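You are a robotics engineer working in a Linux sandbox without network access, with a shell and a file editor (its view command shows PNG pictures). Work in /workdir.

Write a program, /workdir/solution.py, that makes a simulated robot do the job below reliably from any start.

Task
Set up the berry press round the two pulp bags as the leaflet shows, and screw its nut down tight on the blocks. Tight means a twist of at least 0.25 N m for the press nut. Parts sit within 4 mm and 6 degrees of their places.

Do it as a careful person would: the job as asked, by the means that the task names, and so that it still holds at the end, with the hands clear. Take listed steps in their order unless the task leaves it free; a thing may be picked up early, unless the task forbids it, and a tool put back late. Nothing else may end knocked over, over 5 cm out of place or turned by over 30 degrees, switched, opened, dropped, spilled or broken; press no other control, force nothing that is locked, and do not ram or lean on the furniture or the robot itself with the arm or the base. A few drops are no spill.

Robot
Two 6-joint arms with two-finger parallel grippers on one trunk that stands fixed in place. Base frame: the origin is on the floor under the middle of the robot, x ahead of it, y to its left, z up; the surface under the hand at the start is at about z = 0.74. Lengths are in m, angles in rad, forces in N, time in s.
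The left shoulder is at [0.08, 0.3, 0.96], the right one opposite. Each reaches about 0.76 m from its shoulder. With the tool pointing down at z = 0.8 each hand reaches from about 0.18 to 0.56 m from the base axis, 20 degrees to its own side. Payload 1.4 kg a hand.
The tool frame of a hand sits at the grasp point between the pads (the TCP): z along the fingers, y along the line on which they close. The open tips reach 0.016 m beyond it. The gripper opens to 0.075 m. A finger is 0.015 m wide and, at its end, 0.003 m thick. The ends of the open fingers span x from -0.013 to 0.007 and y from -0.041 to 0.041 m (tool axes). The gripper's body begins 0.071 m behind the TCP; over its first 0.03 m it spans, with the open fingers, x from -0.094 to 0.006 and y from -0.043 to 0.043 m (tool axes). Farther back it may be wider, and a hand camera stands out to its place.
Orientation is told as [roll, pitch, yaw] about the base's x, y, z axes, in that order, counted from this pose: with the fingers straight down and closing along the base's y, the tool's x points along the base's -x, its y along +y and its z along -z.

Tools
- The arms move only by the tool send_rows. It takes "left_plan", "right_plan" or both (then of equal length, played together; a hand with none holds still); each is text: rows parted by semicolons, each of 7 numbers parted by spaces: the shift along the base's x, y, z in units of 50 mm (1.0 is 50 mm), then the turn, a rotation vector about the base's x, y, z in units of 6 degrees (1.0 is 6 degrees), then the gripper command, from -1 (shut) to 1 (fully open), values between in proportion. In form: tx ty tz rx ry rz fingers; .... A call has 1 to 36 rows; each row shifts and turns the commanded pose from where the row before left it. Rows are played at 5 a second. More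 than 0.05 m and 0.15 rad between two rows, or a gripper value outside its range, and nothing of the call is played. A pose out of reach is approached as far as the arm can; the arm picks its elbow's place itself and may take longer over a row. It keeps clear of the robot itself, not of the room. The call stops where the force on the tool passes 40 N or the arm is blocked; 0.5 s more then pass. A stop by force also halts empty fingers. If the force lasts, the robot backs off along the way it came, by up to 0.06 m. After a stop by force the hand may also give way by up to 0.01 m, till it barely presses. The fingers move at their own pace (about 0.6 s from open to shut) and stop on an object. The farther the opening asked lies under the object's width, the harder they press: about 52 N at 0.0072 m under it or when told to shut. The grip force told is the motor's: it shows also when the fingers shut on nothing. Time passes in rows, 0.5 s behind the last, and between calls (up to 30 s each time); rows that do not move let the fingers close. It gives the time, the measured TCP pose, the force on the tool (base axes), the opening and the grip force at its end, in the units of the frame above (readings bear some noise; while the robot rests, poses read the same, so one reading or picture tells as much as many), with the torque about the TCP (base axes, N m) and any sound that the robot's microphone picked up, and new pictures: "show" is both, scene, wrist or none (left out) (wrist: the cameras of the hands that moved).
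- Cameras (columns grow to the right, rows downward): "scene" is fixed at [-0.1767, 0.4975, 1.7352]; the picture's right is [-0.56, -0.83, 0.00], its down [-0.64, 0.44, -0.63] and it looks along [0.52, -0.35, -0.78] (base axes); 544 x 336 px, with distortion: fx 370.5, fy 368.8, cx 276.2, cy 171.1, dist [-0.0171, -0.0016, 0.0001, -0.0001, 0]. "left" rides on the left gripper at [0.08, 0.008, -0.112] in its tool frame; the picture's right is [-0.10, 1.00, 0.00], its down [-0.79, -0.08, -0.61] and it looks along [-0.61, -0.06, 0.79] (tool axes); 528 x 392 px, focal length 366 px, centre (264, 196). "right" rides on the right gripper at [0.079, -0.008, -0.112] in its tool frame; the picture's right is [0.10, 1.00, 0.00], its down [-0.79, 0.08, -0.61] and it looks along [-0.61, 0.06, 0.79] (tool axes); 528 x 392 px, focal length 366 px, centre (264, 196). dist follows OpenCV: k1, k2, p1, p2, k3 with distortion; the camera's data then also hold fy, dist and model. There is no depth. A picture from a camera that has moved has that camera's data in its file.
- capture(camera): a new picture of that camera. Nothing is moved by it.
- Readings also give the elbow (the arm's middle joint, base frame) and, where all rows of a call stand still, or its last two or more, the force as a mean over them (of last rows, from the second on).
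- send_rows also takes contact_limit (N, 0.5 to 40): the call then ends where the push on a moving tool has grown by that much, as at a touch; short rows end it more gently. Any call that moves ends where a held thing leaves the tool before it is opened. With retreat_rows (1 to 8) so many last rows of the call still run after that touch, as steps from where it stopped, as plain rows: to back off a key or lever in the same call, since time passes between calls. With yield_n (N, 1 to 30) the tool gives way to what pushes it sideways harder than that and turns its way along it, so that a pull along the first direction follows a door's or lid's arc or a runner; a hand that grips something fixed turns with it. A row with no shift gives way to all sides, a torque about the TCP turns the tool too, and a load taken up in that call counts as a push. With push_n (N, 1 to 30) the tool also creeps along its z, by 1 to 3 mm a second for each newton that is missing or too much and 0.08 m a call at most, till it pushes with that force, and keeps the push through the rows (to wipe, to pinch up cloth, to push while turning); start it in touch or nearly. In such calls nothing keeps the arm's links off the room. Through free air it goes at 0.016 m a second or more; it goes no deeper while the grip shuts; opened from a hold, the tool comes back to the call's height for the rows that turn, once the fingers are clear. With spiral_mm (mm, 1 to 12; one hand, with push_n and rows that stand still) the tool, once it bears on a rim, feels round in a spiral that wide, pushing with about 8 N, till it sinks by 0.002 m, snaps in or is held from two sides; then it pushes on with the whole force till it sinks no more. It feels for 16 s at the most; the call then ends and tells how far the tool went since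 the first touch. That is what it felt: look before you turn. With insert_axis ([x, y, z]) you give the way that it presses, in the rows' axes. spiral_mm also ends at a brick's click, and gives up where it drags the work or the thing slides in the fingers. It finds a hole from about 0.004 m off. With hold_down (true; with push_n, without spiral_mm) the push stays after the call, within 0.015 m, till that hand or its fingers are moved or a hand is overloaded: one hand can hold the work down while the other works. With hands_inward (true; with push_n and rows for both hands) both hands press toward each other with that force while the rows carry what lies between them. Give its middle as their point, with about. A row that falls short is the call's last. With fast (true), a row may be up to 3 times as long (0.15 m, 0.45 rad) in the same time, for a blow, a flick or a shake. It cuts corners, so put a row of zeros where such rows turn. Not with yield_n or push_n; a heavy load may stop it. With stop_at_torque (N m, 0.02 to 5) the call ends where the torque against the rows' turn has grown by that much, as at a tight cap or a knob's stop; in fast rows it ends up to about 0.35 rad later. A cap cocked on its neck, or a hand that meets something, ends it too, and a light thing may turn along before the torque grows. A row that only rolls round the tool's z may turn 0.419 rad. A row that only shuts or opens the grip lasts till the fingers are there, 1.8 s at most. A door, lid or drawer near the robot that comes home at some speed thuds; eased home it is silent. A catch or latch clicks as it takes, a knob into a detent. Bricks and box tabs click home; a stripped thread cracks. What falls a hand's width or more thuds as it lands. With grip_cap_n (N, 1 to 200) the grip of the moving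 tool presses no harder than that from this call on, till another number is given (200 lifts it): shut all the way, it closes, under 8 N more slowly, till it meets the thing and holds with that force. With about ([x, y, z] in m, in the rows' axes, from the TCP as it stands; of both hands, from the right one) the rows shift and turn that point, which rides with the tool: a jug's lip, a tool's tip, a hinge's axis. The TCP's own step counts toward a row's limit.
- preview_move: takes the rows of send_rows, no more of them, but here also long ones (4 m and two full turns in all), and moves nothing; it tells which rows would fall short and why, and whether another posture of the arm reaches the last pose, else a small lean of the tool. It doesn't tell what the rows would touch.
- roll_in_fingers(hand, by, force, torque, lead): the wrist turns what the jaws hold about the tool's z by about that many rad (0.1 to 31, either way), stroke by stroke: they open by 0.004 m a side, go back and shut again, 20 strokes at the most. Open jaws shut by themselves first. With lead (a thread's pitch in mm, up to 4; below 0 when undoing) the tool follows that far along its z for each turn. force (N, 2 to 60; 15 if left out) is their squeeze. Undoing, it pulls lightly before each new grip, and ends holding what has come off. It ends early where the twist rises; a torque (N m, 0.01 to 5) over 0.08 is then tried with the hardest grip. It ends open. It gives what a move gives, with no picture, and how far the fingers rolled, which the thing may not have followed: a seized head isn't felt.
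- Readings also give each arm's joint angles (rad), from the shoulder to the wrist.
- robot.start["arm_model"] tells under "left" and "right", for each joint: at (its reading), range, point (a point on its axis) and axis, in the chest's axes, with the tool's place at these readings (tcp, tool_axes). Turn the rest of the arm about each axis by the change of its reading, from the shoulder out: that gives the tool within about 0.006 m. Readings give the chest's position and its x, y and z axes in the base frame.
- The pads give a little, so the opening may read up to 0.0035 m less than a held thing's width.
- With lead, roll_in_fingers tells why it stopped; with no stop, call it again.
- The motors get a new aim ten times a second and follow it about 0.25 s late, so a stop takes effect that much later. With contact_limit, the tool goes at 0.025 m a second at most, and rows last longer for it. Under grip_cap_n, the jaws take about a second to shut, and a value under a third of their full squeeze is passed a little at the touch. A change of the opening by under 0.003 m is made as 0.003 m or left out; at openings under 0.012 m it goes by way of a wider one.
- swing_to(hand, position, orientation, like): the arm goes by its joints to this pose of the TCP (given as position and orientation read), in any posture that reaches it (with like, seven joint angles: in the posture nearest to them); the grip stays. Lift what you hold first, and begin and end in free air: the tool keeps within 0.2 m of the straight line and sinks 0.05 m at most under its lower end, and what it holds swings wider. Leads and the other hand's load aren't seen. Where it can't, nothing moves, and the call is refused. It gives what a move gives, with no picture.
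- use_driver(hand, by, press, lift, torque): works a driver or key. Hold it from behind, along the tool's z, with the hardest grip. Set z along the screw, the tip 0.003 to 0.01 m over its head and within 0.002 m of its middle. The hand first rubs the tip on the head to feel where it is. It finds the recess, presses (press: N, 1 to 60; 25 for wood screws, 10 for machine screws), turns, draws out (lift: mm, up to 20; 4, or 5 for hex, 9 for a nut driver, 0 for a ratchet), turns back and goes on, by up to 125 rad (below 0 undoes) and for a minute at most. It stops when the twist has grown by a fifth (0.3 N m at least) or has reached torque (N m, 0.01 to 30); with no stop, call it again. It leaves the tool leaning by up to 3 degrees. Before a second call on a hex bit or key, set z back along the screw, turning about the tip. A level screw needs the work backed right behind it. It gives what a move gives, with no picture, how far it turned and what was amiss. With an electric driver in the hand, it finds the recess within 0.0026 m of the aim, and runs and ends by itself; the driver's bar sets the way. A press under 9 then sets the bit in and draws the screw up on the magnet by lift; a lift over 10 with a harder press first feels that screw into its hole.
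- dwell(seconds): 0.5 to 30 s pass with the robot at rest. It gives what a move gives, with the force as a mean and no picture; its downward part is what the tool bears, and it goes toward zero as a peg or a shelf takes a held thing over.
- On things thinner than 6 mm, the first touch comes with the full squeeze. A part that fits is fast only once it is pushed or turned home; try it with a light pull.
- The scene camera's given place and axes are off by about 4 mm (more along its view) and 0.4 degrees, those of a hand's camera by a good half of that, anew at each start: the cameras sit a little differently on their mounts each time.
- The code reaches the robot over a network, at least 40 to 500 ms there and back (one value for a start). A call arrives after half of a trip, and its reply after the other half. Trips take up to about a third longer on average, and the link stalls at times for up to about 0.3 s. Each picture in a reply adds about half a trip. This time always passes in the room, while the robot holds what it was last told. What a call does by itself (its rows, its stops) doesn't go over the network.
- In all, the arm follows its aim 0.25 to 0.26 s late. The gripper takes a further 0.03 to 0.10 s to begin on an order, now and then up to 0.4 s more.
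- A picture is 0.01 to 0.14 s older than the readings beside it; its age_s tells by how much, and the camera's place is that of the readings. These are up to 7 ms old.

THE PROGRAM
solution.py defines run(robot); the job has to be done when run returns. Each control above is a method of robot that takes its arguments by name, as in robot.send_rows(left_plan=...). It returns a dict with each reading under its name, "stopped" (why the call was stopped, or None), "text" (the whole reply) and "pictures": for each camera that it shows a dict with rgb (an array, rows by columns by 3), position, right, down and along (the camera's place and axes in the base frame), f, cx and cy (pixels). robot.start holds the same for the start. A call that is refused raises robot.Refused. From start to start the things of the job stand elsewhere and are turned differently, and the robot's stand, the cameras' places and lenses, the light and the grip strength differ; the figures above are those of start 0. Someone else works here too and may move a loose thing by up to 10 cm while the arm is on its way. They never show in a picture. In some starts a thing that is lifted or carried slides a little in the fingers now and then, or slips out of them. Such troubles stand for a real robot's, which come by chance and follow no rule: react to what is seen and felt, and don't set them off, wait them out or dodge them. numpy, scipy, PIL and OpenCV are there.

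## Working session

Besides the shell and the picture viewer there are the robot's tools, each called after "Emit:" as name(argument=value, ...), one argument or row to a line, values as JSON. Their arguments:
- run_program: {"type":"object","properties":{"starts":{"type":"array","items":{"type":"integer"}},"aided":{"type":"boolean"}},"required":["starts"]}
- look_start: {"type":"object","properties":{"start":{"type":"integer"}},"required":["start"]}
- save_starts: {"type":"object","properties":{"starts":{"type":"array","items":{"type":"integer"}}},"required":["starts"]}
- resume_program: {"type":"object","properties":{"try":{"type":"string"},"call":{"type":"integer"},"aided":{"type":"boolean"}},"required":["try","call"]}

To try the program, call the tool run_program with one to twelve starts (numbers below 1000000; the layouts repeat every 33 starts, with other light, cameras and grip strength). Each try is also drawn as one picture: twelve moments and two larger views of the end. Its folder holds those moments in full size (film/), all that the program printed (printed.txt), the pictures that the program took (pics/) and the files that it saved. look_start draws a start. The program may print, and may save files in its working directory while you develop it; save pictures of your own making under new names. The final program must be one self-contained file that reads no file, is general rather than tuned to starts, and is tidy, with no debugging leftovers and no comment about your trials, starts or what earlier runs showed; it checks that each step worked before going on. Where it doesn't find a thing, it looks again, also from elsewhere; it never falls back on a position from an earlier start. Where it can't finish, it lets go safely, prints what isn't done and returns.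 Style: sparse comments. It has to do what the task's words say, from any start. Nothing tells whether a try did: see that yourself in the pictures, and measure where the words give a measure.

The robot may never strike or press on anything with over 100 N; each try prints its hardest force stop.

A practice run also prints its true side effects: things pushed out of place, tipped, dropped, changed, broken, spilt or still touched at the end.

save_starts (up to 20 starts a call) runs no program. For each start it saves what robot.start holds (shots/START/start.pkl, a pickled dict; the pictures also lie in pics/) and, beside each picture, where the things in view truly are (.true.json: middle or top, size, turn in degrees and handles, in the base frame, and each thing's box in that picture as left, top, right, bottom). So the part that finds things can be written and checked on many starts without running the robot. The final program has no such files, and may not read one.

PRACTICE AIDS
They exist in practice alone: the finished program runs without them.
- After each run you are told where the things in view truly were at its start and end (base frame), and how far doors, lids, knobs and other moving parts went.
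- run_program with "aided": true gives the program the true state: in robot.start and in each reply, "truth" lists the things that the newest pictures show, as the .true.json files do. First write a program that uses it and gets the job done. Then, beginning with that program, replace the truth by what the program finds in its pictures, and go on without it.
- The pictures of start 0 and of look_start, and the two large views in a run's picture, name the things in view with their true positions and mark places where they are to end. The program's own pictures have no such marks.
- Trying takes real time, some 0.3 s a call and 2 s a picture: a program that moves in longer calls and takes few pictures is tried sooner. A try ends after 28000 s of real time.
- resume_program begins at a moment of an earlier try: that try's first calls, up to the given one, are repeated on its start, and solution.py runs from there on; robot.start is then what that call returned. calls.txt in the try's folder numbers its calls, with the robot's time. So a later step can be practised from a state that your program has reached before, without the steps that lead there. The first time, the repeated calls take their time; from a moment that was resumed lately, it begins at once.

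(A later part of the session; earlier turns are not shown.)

```bash
cd /workdir; cat src/p8_find.py src/p91_goals.py
```

```text
# ---------------------------------------------------------------- finding things

# how each kind may lie on the table (a turn, in degrees), the usual way first
RESTS = dict(bag=[(0, 0, 0), (0, -90, 0)], half=[(0, 0, 0), (0, -90, 0), (0, 90, 0)], staple=[(90, 0, 0)],
             board=[(0, 0, 0), (0, -90, 0)])


def rests_of(kind):
    """The poses in which a thing lies still, with its middle over the origin."""
    shape, rests = SHAPES[kind], []
    for R in rot(np.multiply(RESTS.get(kind, [(0, 0, 0)]), DEG)):
        low = (shape.verts @ R[2]).min() if R[2, 2] < 0.9 else 0
        rests.append(pose(R, -np.r_[R[:2] @ shape.centre, low]))
    return rests


class Hull:
    """For each small cell over the table and each material, how well the pictures agree that it is there."""
    STEP = np.array([5, 5, 10]) * MM
    CORNER = np.array([0.14, -0.75, TABLE + 0.002])
    COUNT = (175, 300, 10)

    def __init__(self, scene, shots):
        self.cells = self.CORNER + self.STEP * np.moveaxis(np.indices(self.COUNT), 0, -1)
        cells = self.cells.reshape(self.COUNT[0], -1, 3).astype(np.float32)
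        support, allowed = np.zeros(cells.shape[:2] + (8,), np.float32), np.ones(cells.shape[:2] + (8,), np.float32)
        for shot in shots:
            eye, render = shot.eye, scene.render(shot)
            hidden = cv2.dilate((render.thing[render.face] >= len(scene.things)).astype(np.uint8), np.ones((13, 13)))
            at = shot.view.project(apply(inv(eye).astype(np.float32), cells)).astype(np.float32)
            chance = shot.view.chance * (1 - hidden[..., None])
            seen = np.dstack([cv2.remap(cv2.blur(chance[..., k:k + 4], (3, 3)), at, None, cv2.INTER_LINEAR) for k in (0, 4)])
            support += seen
            others = seen[..., 1:].sum(2, keepdims=True)
            allowed *= 1 - 0.85 * seen[..., :1] - 0.25 * (others - seen)
        self.value = (allowed * np.minimum(support / 1.5, 1)).reshape(self.COUNT + (8,))
        self.blue = support.reshape(self.value.shape)[:, :, 0, BLUE] > 0.8

    def table(self):
        """Lower and upper corner of the table top, as far as it was seen."""
        blue = cv2.morphologyEx(self.blue.astype(np.uint8), cv2.MORPH_OPEN, np.ones((3, 3))) > 0
        xs, ys = self.cells[blue.sum(1) > 25, 0, 0, 0], self.cells[0, blue.sum(0) > 20, 0, 1]
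        return np.array([(xs.min(), ys.min()), (xs.max(), ys.max())])

    def index(self, P):
        return np.round((P - self.CORNER) / self.STEP).astype(int)

    def clear(self, shape, T):
        near = norm(self.cells - apply(T, shape.centre)) < shape.radius + 0.01
        near[near] = shape.distance(apply(inv(T), self.cells[near]), 0.02) < 0.012
        self.value[near] *= 0.1

    def candidates(self, kind, rest, area, count, spacing=10):
        """The best poses for a kind of thing that lies on the table as in pose `rest`, with its middle in `area`."""
        shape, rng = SHAPES[kind], np.random.default_rng(0)
        P, N, stuff = shape.cloud(shape.radius / 14)
        inner, outer = apply(rest, P - 0.002 * N), P + 0.011 * N
        free = shape.distance(outer, 0.02) > 0.008
        outer = apply(rest, outer)
        top = self.STEP[2] * (self.COUNT[2] - 0.6)
        a, b = (rng.permutation(np.flatnonzero(m))[:130] for m in ((inner[:, 2] < top) & (stuff < UNSEEN),
                                                                   free & (outer[:, 2] > -0.002) & (outer[:, 2] < top) & (stuff < UNSEEN)))
        points, stuff = np.vstack([inner[a], outer[b]]), np.r_[stuff[a], stuff[b]]
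        weight = np.r_[np.full(len(a), 1 / len(a)), np.full(len(b), -0.8 / len(b))].astype(np.float32)
        pad = int(shape.radius / self.STEP[0]) + 4
        value = np.pad(self.value, ((pad, pad), (pad, pad), (0, 0), (0, 0)))
        main = np.bincount(stuff).argmax()
        busy = cv2.blur(self.value[..., main].max(2), (pad, pad)) > 0.06
        xy = self.cells[:, :, 0, :2]
        spots = np.argwhere(busy & ((xy > area[0]) & (xy < area[1])).all(-1) & (np.indices(busy.shape).sum(0) % 2 == 0))
        if not len(spots):
            return []
        yaws, strides = np.arange(0, 360, spacing) * DEG, np.array(value.strides) // 4
        first = (spots + pad) @ strides[:2]
        scores = np.array([value.ravel()[first[:, None] + np.c_[np.round(np.maximum(points @ turn(UP, yaw).T / self.STEP, (-999, -999, 0))),
                                                                stuff].astype(int) @ strides] @ weight for yaw in yaws])
        found, period = [], math.pi if kind in ("block", "nut", "holder", "loaded_holder") else 2 * math.pi
        while len(found) < count and scores.max() > 0.08:
            i, j = np.unravel_index(scores.argmax(), scores.shape)
            found.append((scores[i, j], flat(*xy[tuple(spots[j])], TABLE, yaws[i]) @ rest))
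            alike = np.abs((yaws - yaws[i] + period / 2) % period - period / 2) < 16 * DEG
            scores[np.ix_(alike, norm(spots - spots[j]) * self.STEP[0] < 0.3 * shape.radius)] = -1
        return found


def best_shots(shots, shape, T, count):
    """The pictures that show most of a thing."""
    points, shares = apply(T, shape.cloud(shape.radius / 4)[0]), []
    for shot in shots:
        C = apply(inv(shot.eye), points)
        pix = shot.view.project(C)
        hidden = np.abs(pix[:, 0] - shot.view.cx) < pix[:, 1] - 130
        shares.append((shot.view.inside(pix) & ~hidden & (pix[:, 1] < 335)).mean() * min(1, 0.4 / norm(C).mean()) ** 0.5)
    return [shots[i] for i in np.argsort(shares)[::-1][:count] if shares[i] > 0.1]


def trial(scene, shots, kind, T, cov=STANDING):
    """Fits a thing from a guess, without keeping it. Returns how well it sits in the pictures, and its pose."""
    state, fits = scene.state(), []
    thing = scene.add(kind, T, cov)
    for shot in best_shots(shots, thing.shape, T, 4):
        eye = shot.eye
        fits.append(scene.observe(shot, [thing])[thing])
        shot.eye = eye
        if len(fits) == 2 and not any(fit.good for fit in fits) and any(fit.bad for fit in fits):
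            break
    T = thing.T
    scene.restore(state)
    counts = np.array([min(fit.count, 60) for fit in fits])
    return counts @ np.array([fit.edges * min(1, fit.colour / 0.6) for fit in fits]) / (counts.sum() + 8), T


def recalibrate(scene, shots):
    """Works the pictures through from scratch, starting at the present estimate."""
    scene.P = block_diag(np.diag(np.tile(CALIBRATION_SPREAD, 2) ** 2) * 0.3, *[STANDING] * len(scene.things))
    press = scene.things[0]
    ordered = best_shots(shots, press.shape, press.T, len(shots))
    for shot in ordered + [s for s in shots if s not in ordered]:
        scene.observe(shot)


def find_press(scene, shots):
    found = Hull(scene, shots).candidates("press", pose(), [(0.3, -0.4), (0.8, 0.4)], 1, 360)
    if found:
        press = scene.add("press", found[0][1], spread((15, 15, 0.2), (0.2, 0.2, 8)))
        for shot in best_shots(shots, press.shape, press.T, len(shots)):
            scene.observe(shot)
        recalibrate(scene, shots)
        for shot in shots:
            scene.render(shot)


def find_part(scene, shots, hull, kind, hints=()):
    """Adds a thing of this kind to the scene if the pictures show one more of them. Hints are poses to try first."""
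    def guesses():
        for T in hints:
            yield T, TUMBLED if kind != "staple" else spread(2, 2)
        for rest in rests_of(kind):
            for _, T in hull.candidates(kind, rest, scene.table + [[0.01], [-0.01]], 8):
                yield T, TUMBLED if lean_of(rest) else STANDING * (4 if kind == "leaflet" else 1)

    best = 0.45, None, None
    for T, cov in guesses():
        if all(norm(t.middle() - apply(T, t.shape.centre)) > 0.015 for t in scene.of(kind)):
            best = max(best, (*trial(scene, shots, kind, T, cov), cov), key=lambda tried: tried[0])
        if best[0] > 0.66:
            break
    if best[1] is not None:
        hull.clear(SHAPES[kind], best[1])
        return scene.add(kind, *best[1:])


# ---------------------------------------------------------------- what the leaflet shows

# kind: height over the table, and the way in as (outward, upward) shifts, all in mm
PLACES = dict(
    bag=(45, [(12, 45), (3, 10)]),
    half=(39.8, [(12, 40), (3, 9)]),
    staple=(95.3, [(0, 40), (0, 28)]),
    board=(107, [(4, 48), (0.8, 34)]),
    block=(143, [(6, 28), (1, 7)]),
    nut=(181, [(0, 35), (0, 18)]),
)
HALF_ROUND = ("bag", "half", "board")
PITCH = 2 * MM


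def place_of(scene, kind, side):
    """Where a part belongs. Half-round parts lie on either side of the rib, the others at its two ends."""
    offset = dict(staple=SOCKET[1], block=24).get(kind, 0)
    return scene.things[0].T @ flat(side * offset * MM, 0, PLACES[kind][0] * MM, side * math.pi / 2)


def yaws_of(kind):
    return np.arange(0, 360, 360 if kind in HALF_ROUND else 15 if kind == "nut" else 180) * DEG


def misfit(scene, thing, side):
    """How far a part is from a place, as a share of what is allowed."""
    T, centre = place_of(scene, thing.kind, side), pose(p=thing.shape.centre)
    if thing.kind == "nut":
        x, y, z = apply(inv(T), thing.where()[:3, 3])
        return max(math.hypot(x, y) / (4 * MM), z / (4 * MM), lean_of(thing.where()) / (6 * DEG))
    error = gap(T @ flat(0, 0, 0, yaws_of(thing.kind)) @ centre, thing.where() @ centre)
    return np.maximum(norm(error[:, :3]) / (4 * MM), norm(error[:, 3:]) / (6 * DEG)).min()


def free_sides(scene, kind):
    return [side for side in (1, -1)[:PARTS[kind]] if all(t.side != side for t in scene.of(kind))]


def sites_of(scene, kind, side):
    """The poses at which a part may be let go: a staple may slide home, and a block may tip flat on its edge."""
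    out = side * scene.things[0].T[:3, 1 if kind in HALF_ROUND else 0]
    entry = np.array([(a * out + b * UP) * MM for a, b in PLACES[kind][1]])
    variants = [(pose(), entry, 0.0)]
    if kind == "staple":
        variants = [(pose(p=h * MM * UP), entry - h * MM * UP, cost) for h, cost in ((5, 0.0), (11, 0.8), (18, 2.0))]
    elif kind == "block":
        edge = pose(p=side * SHAPES[kind].hi[1] * Y)
        variants += [(edge @ pose(turn(X, -side * a * DEG)) @ inv(edge), entry, 1 + a / 10) for a in (14, 27)]
    return [Site(lambda T=T @ flat(0, 0, 0, yaw): place_of(scene, kind, side) @ T, way, side, cost)
            for T, way, cost in variants for yaw in yaws_of(kind)]


def stands_of(scene, kind):
    """Where a staple can be stood for a new grip: in the near sockets, or in an empty seat of its holder."""
    if kind != "staple":
        return []
    stands = [Site(s.where, s.entry, None, s.cost) for s in sites_of(scene, kind, -1)[:2]]
    for holder, x, yaw in itertools.product(scene.of("holder"), SEATS, yaws_of(kind)):
        stands.append(Site(lambda h=holder, T=flat(x * MM, 0, 0.009, yaw): h.T @ T, [0.035 * UP, 0.023 * UP]))
    return [s for s in stands if all(t.holder or norm(t.T[:3, 3] - s.where()[:3, 3]) > 0.02 for t in scene.of(kind))]
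```

```bash
cd /workdir; cat src/p90_plan.py
```

```text
# ---------------------------------------------------------------- planning

LIFT = 0.042 * UP
TIP = np.array([0.002, 0, 0.014])
PICK_GAPS, RELEASE_GAP = (0.02, 0.011), 0.008
CRANK, CRANK_LIFT, TIP_LAG = np.array([0.044, 0, 0.016]), 0.028 * UP, 10 * DEG


def contacts(kind):
    """Where fingertips may hold a thing: place, height of the tips, closing direction, width (mm) and cost."""
    if kind == "bag":
        for y, z in itertools.product(range(-32, 33, 8), (34, 43)):
            outer = math.sqrt(62 ** 2 - max(abs(y) - 8, 0) ** 2)
            yield ((outer + 10) / 2, y, z), X, outer - 10, (y / 24) ** 2 + (z - 34) / 25
    elif kind == "half":
        for a in STAVES * DEG:
            out = turn(UP, a) @ X
            yield 70.5 * out + 80.5 * UP, out, 8.6, a * a
    elif kind == "staple":
        for y, z in itertools.product((-4, 0, 4), (27, 32)):
            yield (0, y, z), X, 33.6, abs(y) / 10 + (z - 27) / 10
    elif kind == "board":
        for y, z in itertools.product(range(-30, 31, 10), (18, 23)):
            yield (34, y, z), X, 17.2, (y / 45) ** 2 + (z - 18) / 10
    elif kind == "block":
        for x, z in itertools.product(range(-45, 46, 9), (5, 11)):
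            yield (x, 0, z), Y, 25.6, (x / 45) ** 2 + (z - 5) / 15
    elif kind == "nut":
        for z in (10, 16):
            yield (0, 0, z), Y, 33.8, (z - 10) / 15


class Grips:
    """All tool poses at which a kind of thing can be held, in the thing's own frame."""

    def __init__(self, kind):
        rows, tip = [], SHAPES["finger_a"].cloud(MM)[0]
        tip = tip[tip[:, 2] > -0.006] * (1, 0, 1)
        for (point, closing, width, cost), tilt, sign in itertools.product(contacts(kind), np.arange(-84, 85, 7), (1, -1)):
            y, z = sign * closing, turn(closing, tilt * DEG) @ -UP
            R = np.c_[np.cross(y, z), y, z]
            pad = tip @ R.T
            pad = pad[pad[:, 2] - pad[:, 2].min() < SHAPES[kind].hi[2] - point[2] * MM]
            middle = np.r_[(pad.min(0) + pad.max(0))[:2] / 2, pad[:, 2].min()]
            rows.append((pose(R, np.multiply(point, MM) - middle), width * MM, cost + (tilt / 50) ** 2))
        T, width, cost = map(np.array, zip(*rows))
        finger = np.multiply.outer(width + RELEASE_GAP, Y) / 2
        parts = [("finger_a", T @ pose(p=finger)), ("finger_b", T @ pose(p=-finger)), ("palm", T), ("left_camera", T)]
        free = np.min([SHAPES[kind].distance(apply(S, SHAPES[name].probes), 0.003).min(1) for name, S in parts], 0) > 0.002
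        self.T, self.width, self.cost = T[free], width[free], cost[free]


GRIPS = {kind: Grips(kind) for kind in ("bag", "half", "staple", "board", "block", "nut")}


def apart(shape, T, obstacles, far):
    """The least distance from a shape, at each of the poses T, to some (shape, pose) pairs."""
    least = np.full(len(T), far)
    for obstacle, S in obstacles:
        M = inv(S) @ T
        c = apply(M, shape.centre)
        near = norm(c - np.clip(c, obstacle.lo, obstacle.hi)) < shape.radius + least
        if near.any():
            least[near] = np.minimum(least[near], obstacle.distance(apply(M[near], shape.probes), least[near].max()).min(1))
    return least


class Site:
    """A place to put a thing: its pose, which may follow the estimate, and the way in as shifts from that pose."""

    def __init__(self, where, entry, side=None, cost=0.0):
        self.where, self.entry, self.side, self.cost = where, np.array(entry), side, cost


class Planner:
    def __init__(self, scene):
        self.scene, self.rng = scene, np.random.default_rng(0)

    def obstacles(self, skip=()):
        return [(t.shape, t.where()) for t in self.scene.things if t not in skip] + [(SHAPES["shelf"], pose())]

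    def room(self, shape, T, obstacles, far, floor=TABLE):
        """Like apart(), but also minds the table top and the walls along its far and right edges."""
        P = apply(T, shape.probes)
        (_, right), (back, _) = self.scene.table
        planes = np.min([P[..., 2] - floor, back - P[..., 0], P[..., 1] - right], 0).min(1)
        return np.minimum(planes, apart(shape, T, obstacles, far))

    def clearance(self, arm, q, opening, skip=(), far=0.015, others=(), load=None):
        """The free space round an arm and its load at each posture; `others` are further (shape, pose) pairs."""
        bodies = arm.bodies(q, opening)
        obstacles = self.obstacles([*skip, load]) + list(others)
        moving = bodies[:6] + ([(load.shape, bodies[2][1] @ load.T)] if load else [])
        least = np.full(len(q), far)
        for k, (shape, T) in enumerate(moving):
            own = [] if k in (4, 5) else bodies[6:] if k == 2 else bodies[5:]
            least = np.minimum(least, self.room(shape, T, obstacles + own, far, TABLE - 0.003 * (k < 2)))
        return least

    def other_arm(self, arm):
        return [body for a in self.scene.arms if a is not arm for body in a.bodies(a.q, a.opening)]

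    def route(self, arm, goal, start=None):
        """The corners of a short clear joint path, or None."""
        start = arm.q if start is None else start
        opening = arm.opening if arm.load else max(arm.opening, arm.asked)
        free = lambda q: self.clearance(arm, q, opening, (), 0.025, self.other_arm(arm), arm.load)
        ends = np.minimum(free(np.array([start, goal])) * 0.6, 0.012) - 0.001
        heights = [arm.forward(q)[3][2, 3] for q in (start, goal)]
        ways = [[]] + [[arm.raised(q, max(level - z, 0), pull * (level > z)) for q, z in zip((start, goal), heights)]
                       for level in np.arange(0.82, 1.12, 0.03) for pull in (0, 0.05, 0.1)]
        for _ in range(150):
            via = [arm.raised(start + (goal - start) * t, self.rng.uniform(0, 0.22), self.rng.uniform(-0.04, 0.16))
                   for t in (0, self.rng.uniform(0.2, 0.8), 1)]
            via = np.clip(via + self.rng.normal(0, 0.08, (3, 6)), arm.limits[:, 0] + 0.04, arm.limits[:, 1] - 0.04)
            ways.append(list(via[self.rng.random(3) < 0.7]))
        ways = [np.array([start, *way, goal]) for way in ways]
        lengths = [norm(np.diff(way, axis=0) * (0.5, 0.5, 0.35, 0.2, 0.15, 0.08)) for way in ways]
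        order = np.argsort([length.sum() + 0.15 * (k > 30) for k, length in enumerate(lengths)])
        for margin in (0.02, 0.008):
            for k in order:
                along = np.r_[0, np.cumsum(lengths[k] + 1e-9)]
                for step in (0.045, 0.009):
                    at = np.arange(step / 2, along[-1], step)
                    q = np.array([np.interp(at, along, column) for column in ways[k].T]).T
                    needed = np.minimum(np.minimum(ends[0] + 0.15 * at, ends[1] + 0.15 * (along[-1] - at)), margin)
                    if len(q) and (free(q) < needed).any():
                        break
                else:
                    return ways[k][1:]
        return None

    def reach_cost(self, arm, at, shifts=()):
        """How hard it is to reach tool poses, to rise from them and to shift them; and those postures."""
        q = arm.reach(np.array([shifted(at, d) for d in (0 * LIFT, LIFT, *shifts)]))
        slack = arm.slack(q).min(0)
        return np.where(slack > 0.04, np.maximum(1 - slack / 0.35, 0) ** 2, np.inf), q

    def tightness(self, arm, postures, opening, skip=()):
        """The cost of the least clearance in each column of postures."""
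        least = np.full(postures.shape[1], 0.015)
        for q in postures:
            live = least > 0.003
            if live.any():
                least[live] = np.minimum(least[live], self.clearance(arm, q[live], np.broadcast_to(opening, len(q))[live], skip))
        return np.where(least > 0.003, 2.5 * (1 - least / 0.015) ** 2, np.inf)

    def hold_cost(self, arm, thing, tools, width, site=None):
        """The cost of tool poses for letting a thing go at a site, or else for picking it up."""
        reach, q = self.reach_cost(arm, tools, site.entry if site else ())
        q, cost = np.concatenate([q, (q[:1] + q[1:2]) / 2]), np.full(len(tools), np.inf)
        for k, spare in enumerate([RELEASE_GAP] if site else PICK_GAPS):
            ok = np.isfinite(reach) & ~np.isfinite(cost)
            cost[ok] = reach[ok] + self.tightness(arm, q[:, ok], np.minimum(width[ok] + spare, WIDEST), [thing]) + 2 * k
        return cost

    def grip_cost(self, arm, thing, site=None, at=None, among=slice(None)):
        """The cost of each grip for putting a thing at a site, or else for picking it up (were it `at` another pose)."""
        grips = GRIPS[thing.kind]
        T = site.where() if site else thing.where() if at is None else at
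        cost = np.full(len(grips.T), np.inf)
        cost[among] = self.hold_cost(arm, thing, T @ grips.T[among], grips.width[among], site)
        return cost + (site.cost if site else grips.cost)

    def landing(self, arm, sites):
        """The best of some sites for an arm's load as it now sits in the fingers."""
        if not sites:
            return None
        tools = np.array([site.where() for site in sites]) @ inv(arm.load.T)
        way = 3 * norm(tools[:, :3, 3] - arm.hand()[:3, 3]) + [site.cost for site in sites]
        costs = {k: way[k] + self.hold_cost(arm, arm.load, tools[k:k + 1], np.array([arm.opening]), sites[k])[0]
                 for k in np.argsort(self.reach_cost(arm, tools)[0] + way)[:40]}
        best = min(costs, key=costs.get)
        return sites[best] if np.isfinite(costs[best]) else None

    def on_table(self, shape, T):
        (near, right), (back, left) = self.scene.table + [[0.015], [-0.015]]
        P = apply(T, shape.probes[::4])[..., :2]
        return ((P.min(-2) > (near, right)) & (P.max(-2) < (back, left))).all(-1)

    def spots(self, thing):
        """Free places on the table where a thing could be put down for a new grip."""
        x, y, yaw = self.rng.uniform((0.24, -0.45, 0), (0.52, 0.45, 2 * math.pi), (1500, 3)).T
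        rests = rests_of(thing.kind)
        own = max(rests, key=lambda rest: rest[2, :3] @ thing.where()[2, :3])
        T = flat(x, y, TABLE, yaw) @ np.array([rests[0], own] * (len(x) // 2))
        T = T[self.on_table(thing.shape, T)]
        T = T[apart(thing.shape, T, self.obstacles([thing]), 0.016) > 0.015][:500]
        return [Site(lambda S=S: S, [LIFT]) for S in T]

    def choose(self, things, sites, stands=()):
        """The next move toward one of the sites: arm, thing, grip and site, which may be a stop on the way."""
        arms = self.scene.arms
        picks = {(arm, t): self.grip_cost(arm, t) for arm in arms for t in things}
        puts = {(arm, s): self.grip_cost(arm, things[0], s) for arm in arms for s in sites}
        moves = [(picks[arm, t] + puts[arm, s], arm, t, s) for arm in arms for t in things for s in sites]
        cost, arm, thing, site = min(moves, key=lambda move: move[0].min())
        best = cost.min(), (arm, thing, int(cost.argmin()), site)
        onward = {arm: np.min([puts[arm, s] for s in sites], 0) + GRIPS[thing.kind].cost for arm in arms}
        if best[0] > min(c.min() for c in onward.values()) + 3:
            for t in things:
                for spots in (stands, self.spots(t)):
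                    stop = self.stopover(t, spots, {a: picks[a, t] for a in arms}, onward)
                    best = min(best, stop, key=lambda option: option[0])
                    if np.isfinite(stop[0]):
                        break
        return best[1] if np.isfinite(best[0]) else None

    def stopover(self, thing, spots, inward, onward):
        """The cheapest spot where a grip that can take the thing now gives way to one that can put it in its place."""
        grips, poses, stages = GRIPS[thing.kind], np.array([s.where() for s in spots]), []
        for costs in (inward, onward):
            stage = {}
            for arm, cost in costs.items():
                among = np.argsort(cost)[:min(np.isfinite(cost).sum(), 40)]
                if len(among) and spots:
                    stage[arm] = among, cost[among] + self.reach_cost(arm, poses[:, None] @ grips.T[among])[0]
            if not stage:
                return np.inf, None
            stages.append(stage)
        way = 2 * norm(apply(poses, thing.shape.centre) - thing.middle()) + 1.5
        rough = way + sum(np.min([cost.min(1) for _, cost in stage.values()], 0) for stage in stages)
        best = np.inf, None
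        for k in np.argsort(rough)[:30]:
            if rough[k] >= best[0] - 0.3:
                break
            first = {a: inward[a] + self.grip_cost(a, thing, spots[k], None, among) for a, (among, _) in stages[0].items()}
            second = [onward[a] - grips.cost + self.grip_cost(a, thing, None, poses[k], among) for a, (among, _) in stages[1].items()]
            arm = min(first, key=lambda a: first[a].min())
            total = first[arm].min() + np.min(second) + way[k]
            if total < best[0]:
                best = total, (arm, thing, int(first[arm].argmin()), spots[k])
        return best

    def vantages(self, arm, point, others=()):
        """Postures from which an arm's camera sees a point past the shut fingers, the easiest first."""
        heading = azimuth(point - arm.foot)
        swing, dip, roll, distance = (a.ravel() for a in np.meshgrid(range(-60, 61, 15), range(25, 70, 14), (-40, 0, 40), (0.24, 0.3, 0.36)))
        sight = turn(UP, heading + swing * DEG) @ turn(Y, dip * DEG) @ np.c_[Y, UP, X] @ turn(UP, roll * DEG)
        q = arm.reach(pose(sight @ turn(X, -14 * DEG), point - distance[:, None] * sight[..., 2]) @ inv(arm.camera))
        q, distance = q[arm.slack(q) > 0.12], distance[arm.slack(q) > 0.12]
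        ok = self.clearance(arm, q, np.zeros(len(q)), (), 0.036, self.other_arm(arm) + list(others)) > 0.035
        return q[ok][np.argsort(8 * distance[ok] + 0.3 * norm(q[ok] - arm.q))]

    def watching(self, arm, thing, others=()):
        """The posture from which an arm's camera sees most of a thing's edges."""
        best, postures = (10, None), self.vantages(arm, thing.middle(), others)[:60]
        for q in postures[::max(len(postures) // 10, 1)]:
            shot = Shot(arm, arm.view, self.scene.arms)
            shot.stance[arm] = q, 0.0
            edge = self.scene.render(shot).edges(self.scene.things.index(thing), 3.0)
            best = max(best, (len(edge["points"]) if edge else 0, q), key=lambda option: option[0])
        return best[1]

    def pokes(self, arm, points, swings=(-25, 0, 25), pitches=range(0, 81, 8), rolls=range(-90, 91, 45)):
        """Tool poses that put the shut fingertips on some points, for a range of hand attitudes (points by attitudes)."""
        swing, pitch, roll = (a.ravel() * DEG for a in np.meshgrid(swings, pitches, rolls))
        R = turn(UP, azimuth(points.mean(0) - arm.foot) + swing) @ turn(Y, -pitch) @ turn(UP, roll) @ DOWN
        return pose(R, points[:, None] - R @ TIP)

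    def stroke(self, nut, hard, last=None):
        """A clockwise push on a handle of the nut: arm, hand attitude, and the azimuths to start, touch and end at.

        A hard push is a short one, made with the side of the fingers so that they can't ride under the handle.
        """
        best = np.inf, None
        for arm, half_turn, behind in itertools.product(self.scene.arms, (0, math.pi), np.array([28, 36, 44]) * DEG):
            heading = azimuth(nut.T[:3, 3] - arm.foot)
            handle = heading + 55 * DEG + (yaw_of(nut.T) + half_turn - heading - 55 * DEG) % (2 * math.pi)
            end = handle - 30 * DEG if hard else heading + 45 * DEG
            if not hard and handle > heading + 235 * DEG:
                continue
            points = apply(flat(*nut.T[:3, 3], np.linspace(handle + behind, end, 6)), CRANK)
            tools = self.pokes(arm, points, range(-45, 46, 15) if hard else (0,), range(30, 73, 6), (0,))
            cost, q = self.reach_cost(arm, tools)
            cost = cost.max(0) + 3 * (tools[0, :, 2, 0] - 0.67) ** 2 + 2 * behind + (last not in (None, arm))
            cost += 12 * hard * (1 + tools[0, :, :3, 0] @ turn(UP, handle) @ -X / norm(tools[0, :, :2, 0]))
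            ok = np.isfinite(cost)
            cost[ok] += 0.3 * self.tightness(arm, np.array([q[0, 0], (2 * q[0, 0] + q[1, 0]) / 3])[:, ok], 0.0)
            ok = np.isfinite(cost)
            cost[ok] += 0.3 * self.tightness(arm, q[0][:, ok], 0.0, [nut])
            if cost.min() < best[0]:
                best = cost.min(), (arm, tools[0, cost.argmin(), :3, :3], handle + behind, handle + TIP_LAG, end)
        return best[1]

    def shoves(self, thing):
        """Pushes low on a thing's side, each as the poses that it would slide through and the fingertip's path."""
        T, middle = thing.where(), thing.middle()
        P, N, _ = thing.shape.cloud(0.01)
        P, N = apply(T, P), N @ T[:3, :3].T
        side = (np.abs(N[:, 2]) < 0.4) & (np.abs(P[:, 2] - TABLE - 0.015) < 0.005)
        for (p, n), slant, angle in itertools.product(zip(P[side], unit(N[side] * (1, 1, 0))), (-20, 0, 20), (25, 40, 55)):
            push = turn(UP, slant * DEG) @ -n
            lever = np.cross(p - middle, push)[2]
            if abs(lever) > 0.015:
                pivot = pose(p=middle + np.cross(UP, push) * (0.55 * thing.shape.radius) ** 2 / lever)
                M = pivot @ flat(0, 0, 0, np.linspace(0, math.copysign(angle * DEG, lever), 6)) @ inv(pivot)
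                yield M @ T, apply(M, p + 0.003 * n), M[:, :3, :3] @ n

    def shove(self, thing):
        """A push that turns a thing so that it can be gripped: the arm, its tool poses and the thing's likely pose."""
        grips, arms, options = GRIPS[thing.kind], self.scene.arms, list(self.shoves(thing))
        if not options:
            return None
        among = np.argsort(grips.cost * self.rng.random(len(grips.T)))[:100]
        ends = np.array([slide[-2:] for slide, _, _ in options])[:, :, None] @ grips.T[among]
        rough = np.min([(self.reach_cost(arm, ends)[0] + grips.cost[among]).min(2) for arm in arms], 0).clip(0, 6).mean(1)
        rough += [12 * norm(path[-1] - path[0]) for _, path, _ in options]
        obstacles, best, tried = self.obstacles([thing]), (np.inf, None), 0
        least = min(apart(thing.shape, thing.where()[None], obstacles, 0.01)[0] - 0.001, 0.008)
        for k in np.argsort(rough):
            slide, path, outward = options[k]
            if rough[k] >= min(best[0] - 0.3, 6.5) or tried > 40:
                break
            if apart(thing.shape, slide, obstacles, 0.01).min() < least or not self.on_table(thing.shape, slide[-1]):
                continue
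            path = np.vstack([path[0] + 0.012 * outward[0], path, path[-1] + 0.012 * outward[-1]])
            for arm in arms:
                tools = self.pokes(arm, path)
                cost, q = self.reach_cost(arm, tools)
                cost = cost.max(0)
                for i, T in ((0, slide[0]), (-1, slide[-1])):
                    ok = np.flatnonzero(np.isfinite(cost))
                    near = [apart(shape, S, [(thing.shape, T)], 0.01) for shape, S in arm.bodies(q[0, i, ok], 0 * cost[ok])[:4]]
                    cost[ok[np.min(near, 0) < 0.007]] = np.inf
                ok = np.isfinite(cost)
                if ok.any():
                    tried += 1
                    cost[ok] += self.tightness(arm, q[(0, 0, 0, 1, 1), (0, 3, -2, 0, -1)][:, ok], 0.0, [thing])
                    after = min(self.grip_cost(a, thing, None, slide[-1]).min() for a in arms)
                    total = cost.min() + max(rough[k], min(after, 6))
                    best = min(best, (total, (arm, tools[:, cost.argmin()], slide[-1])), key=lambda option: option[0])
        return best[1]
```

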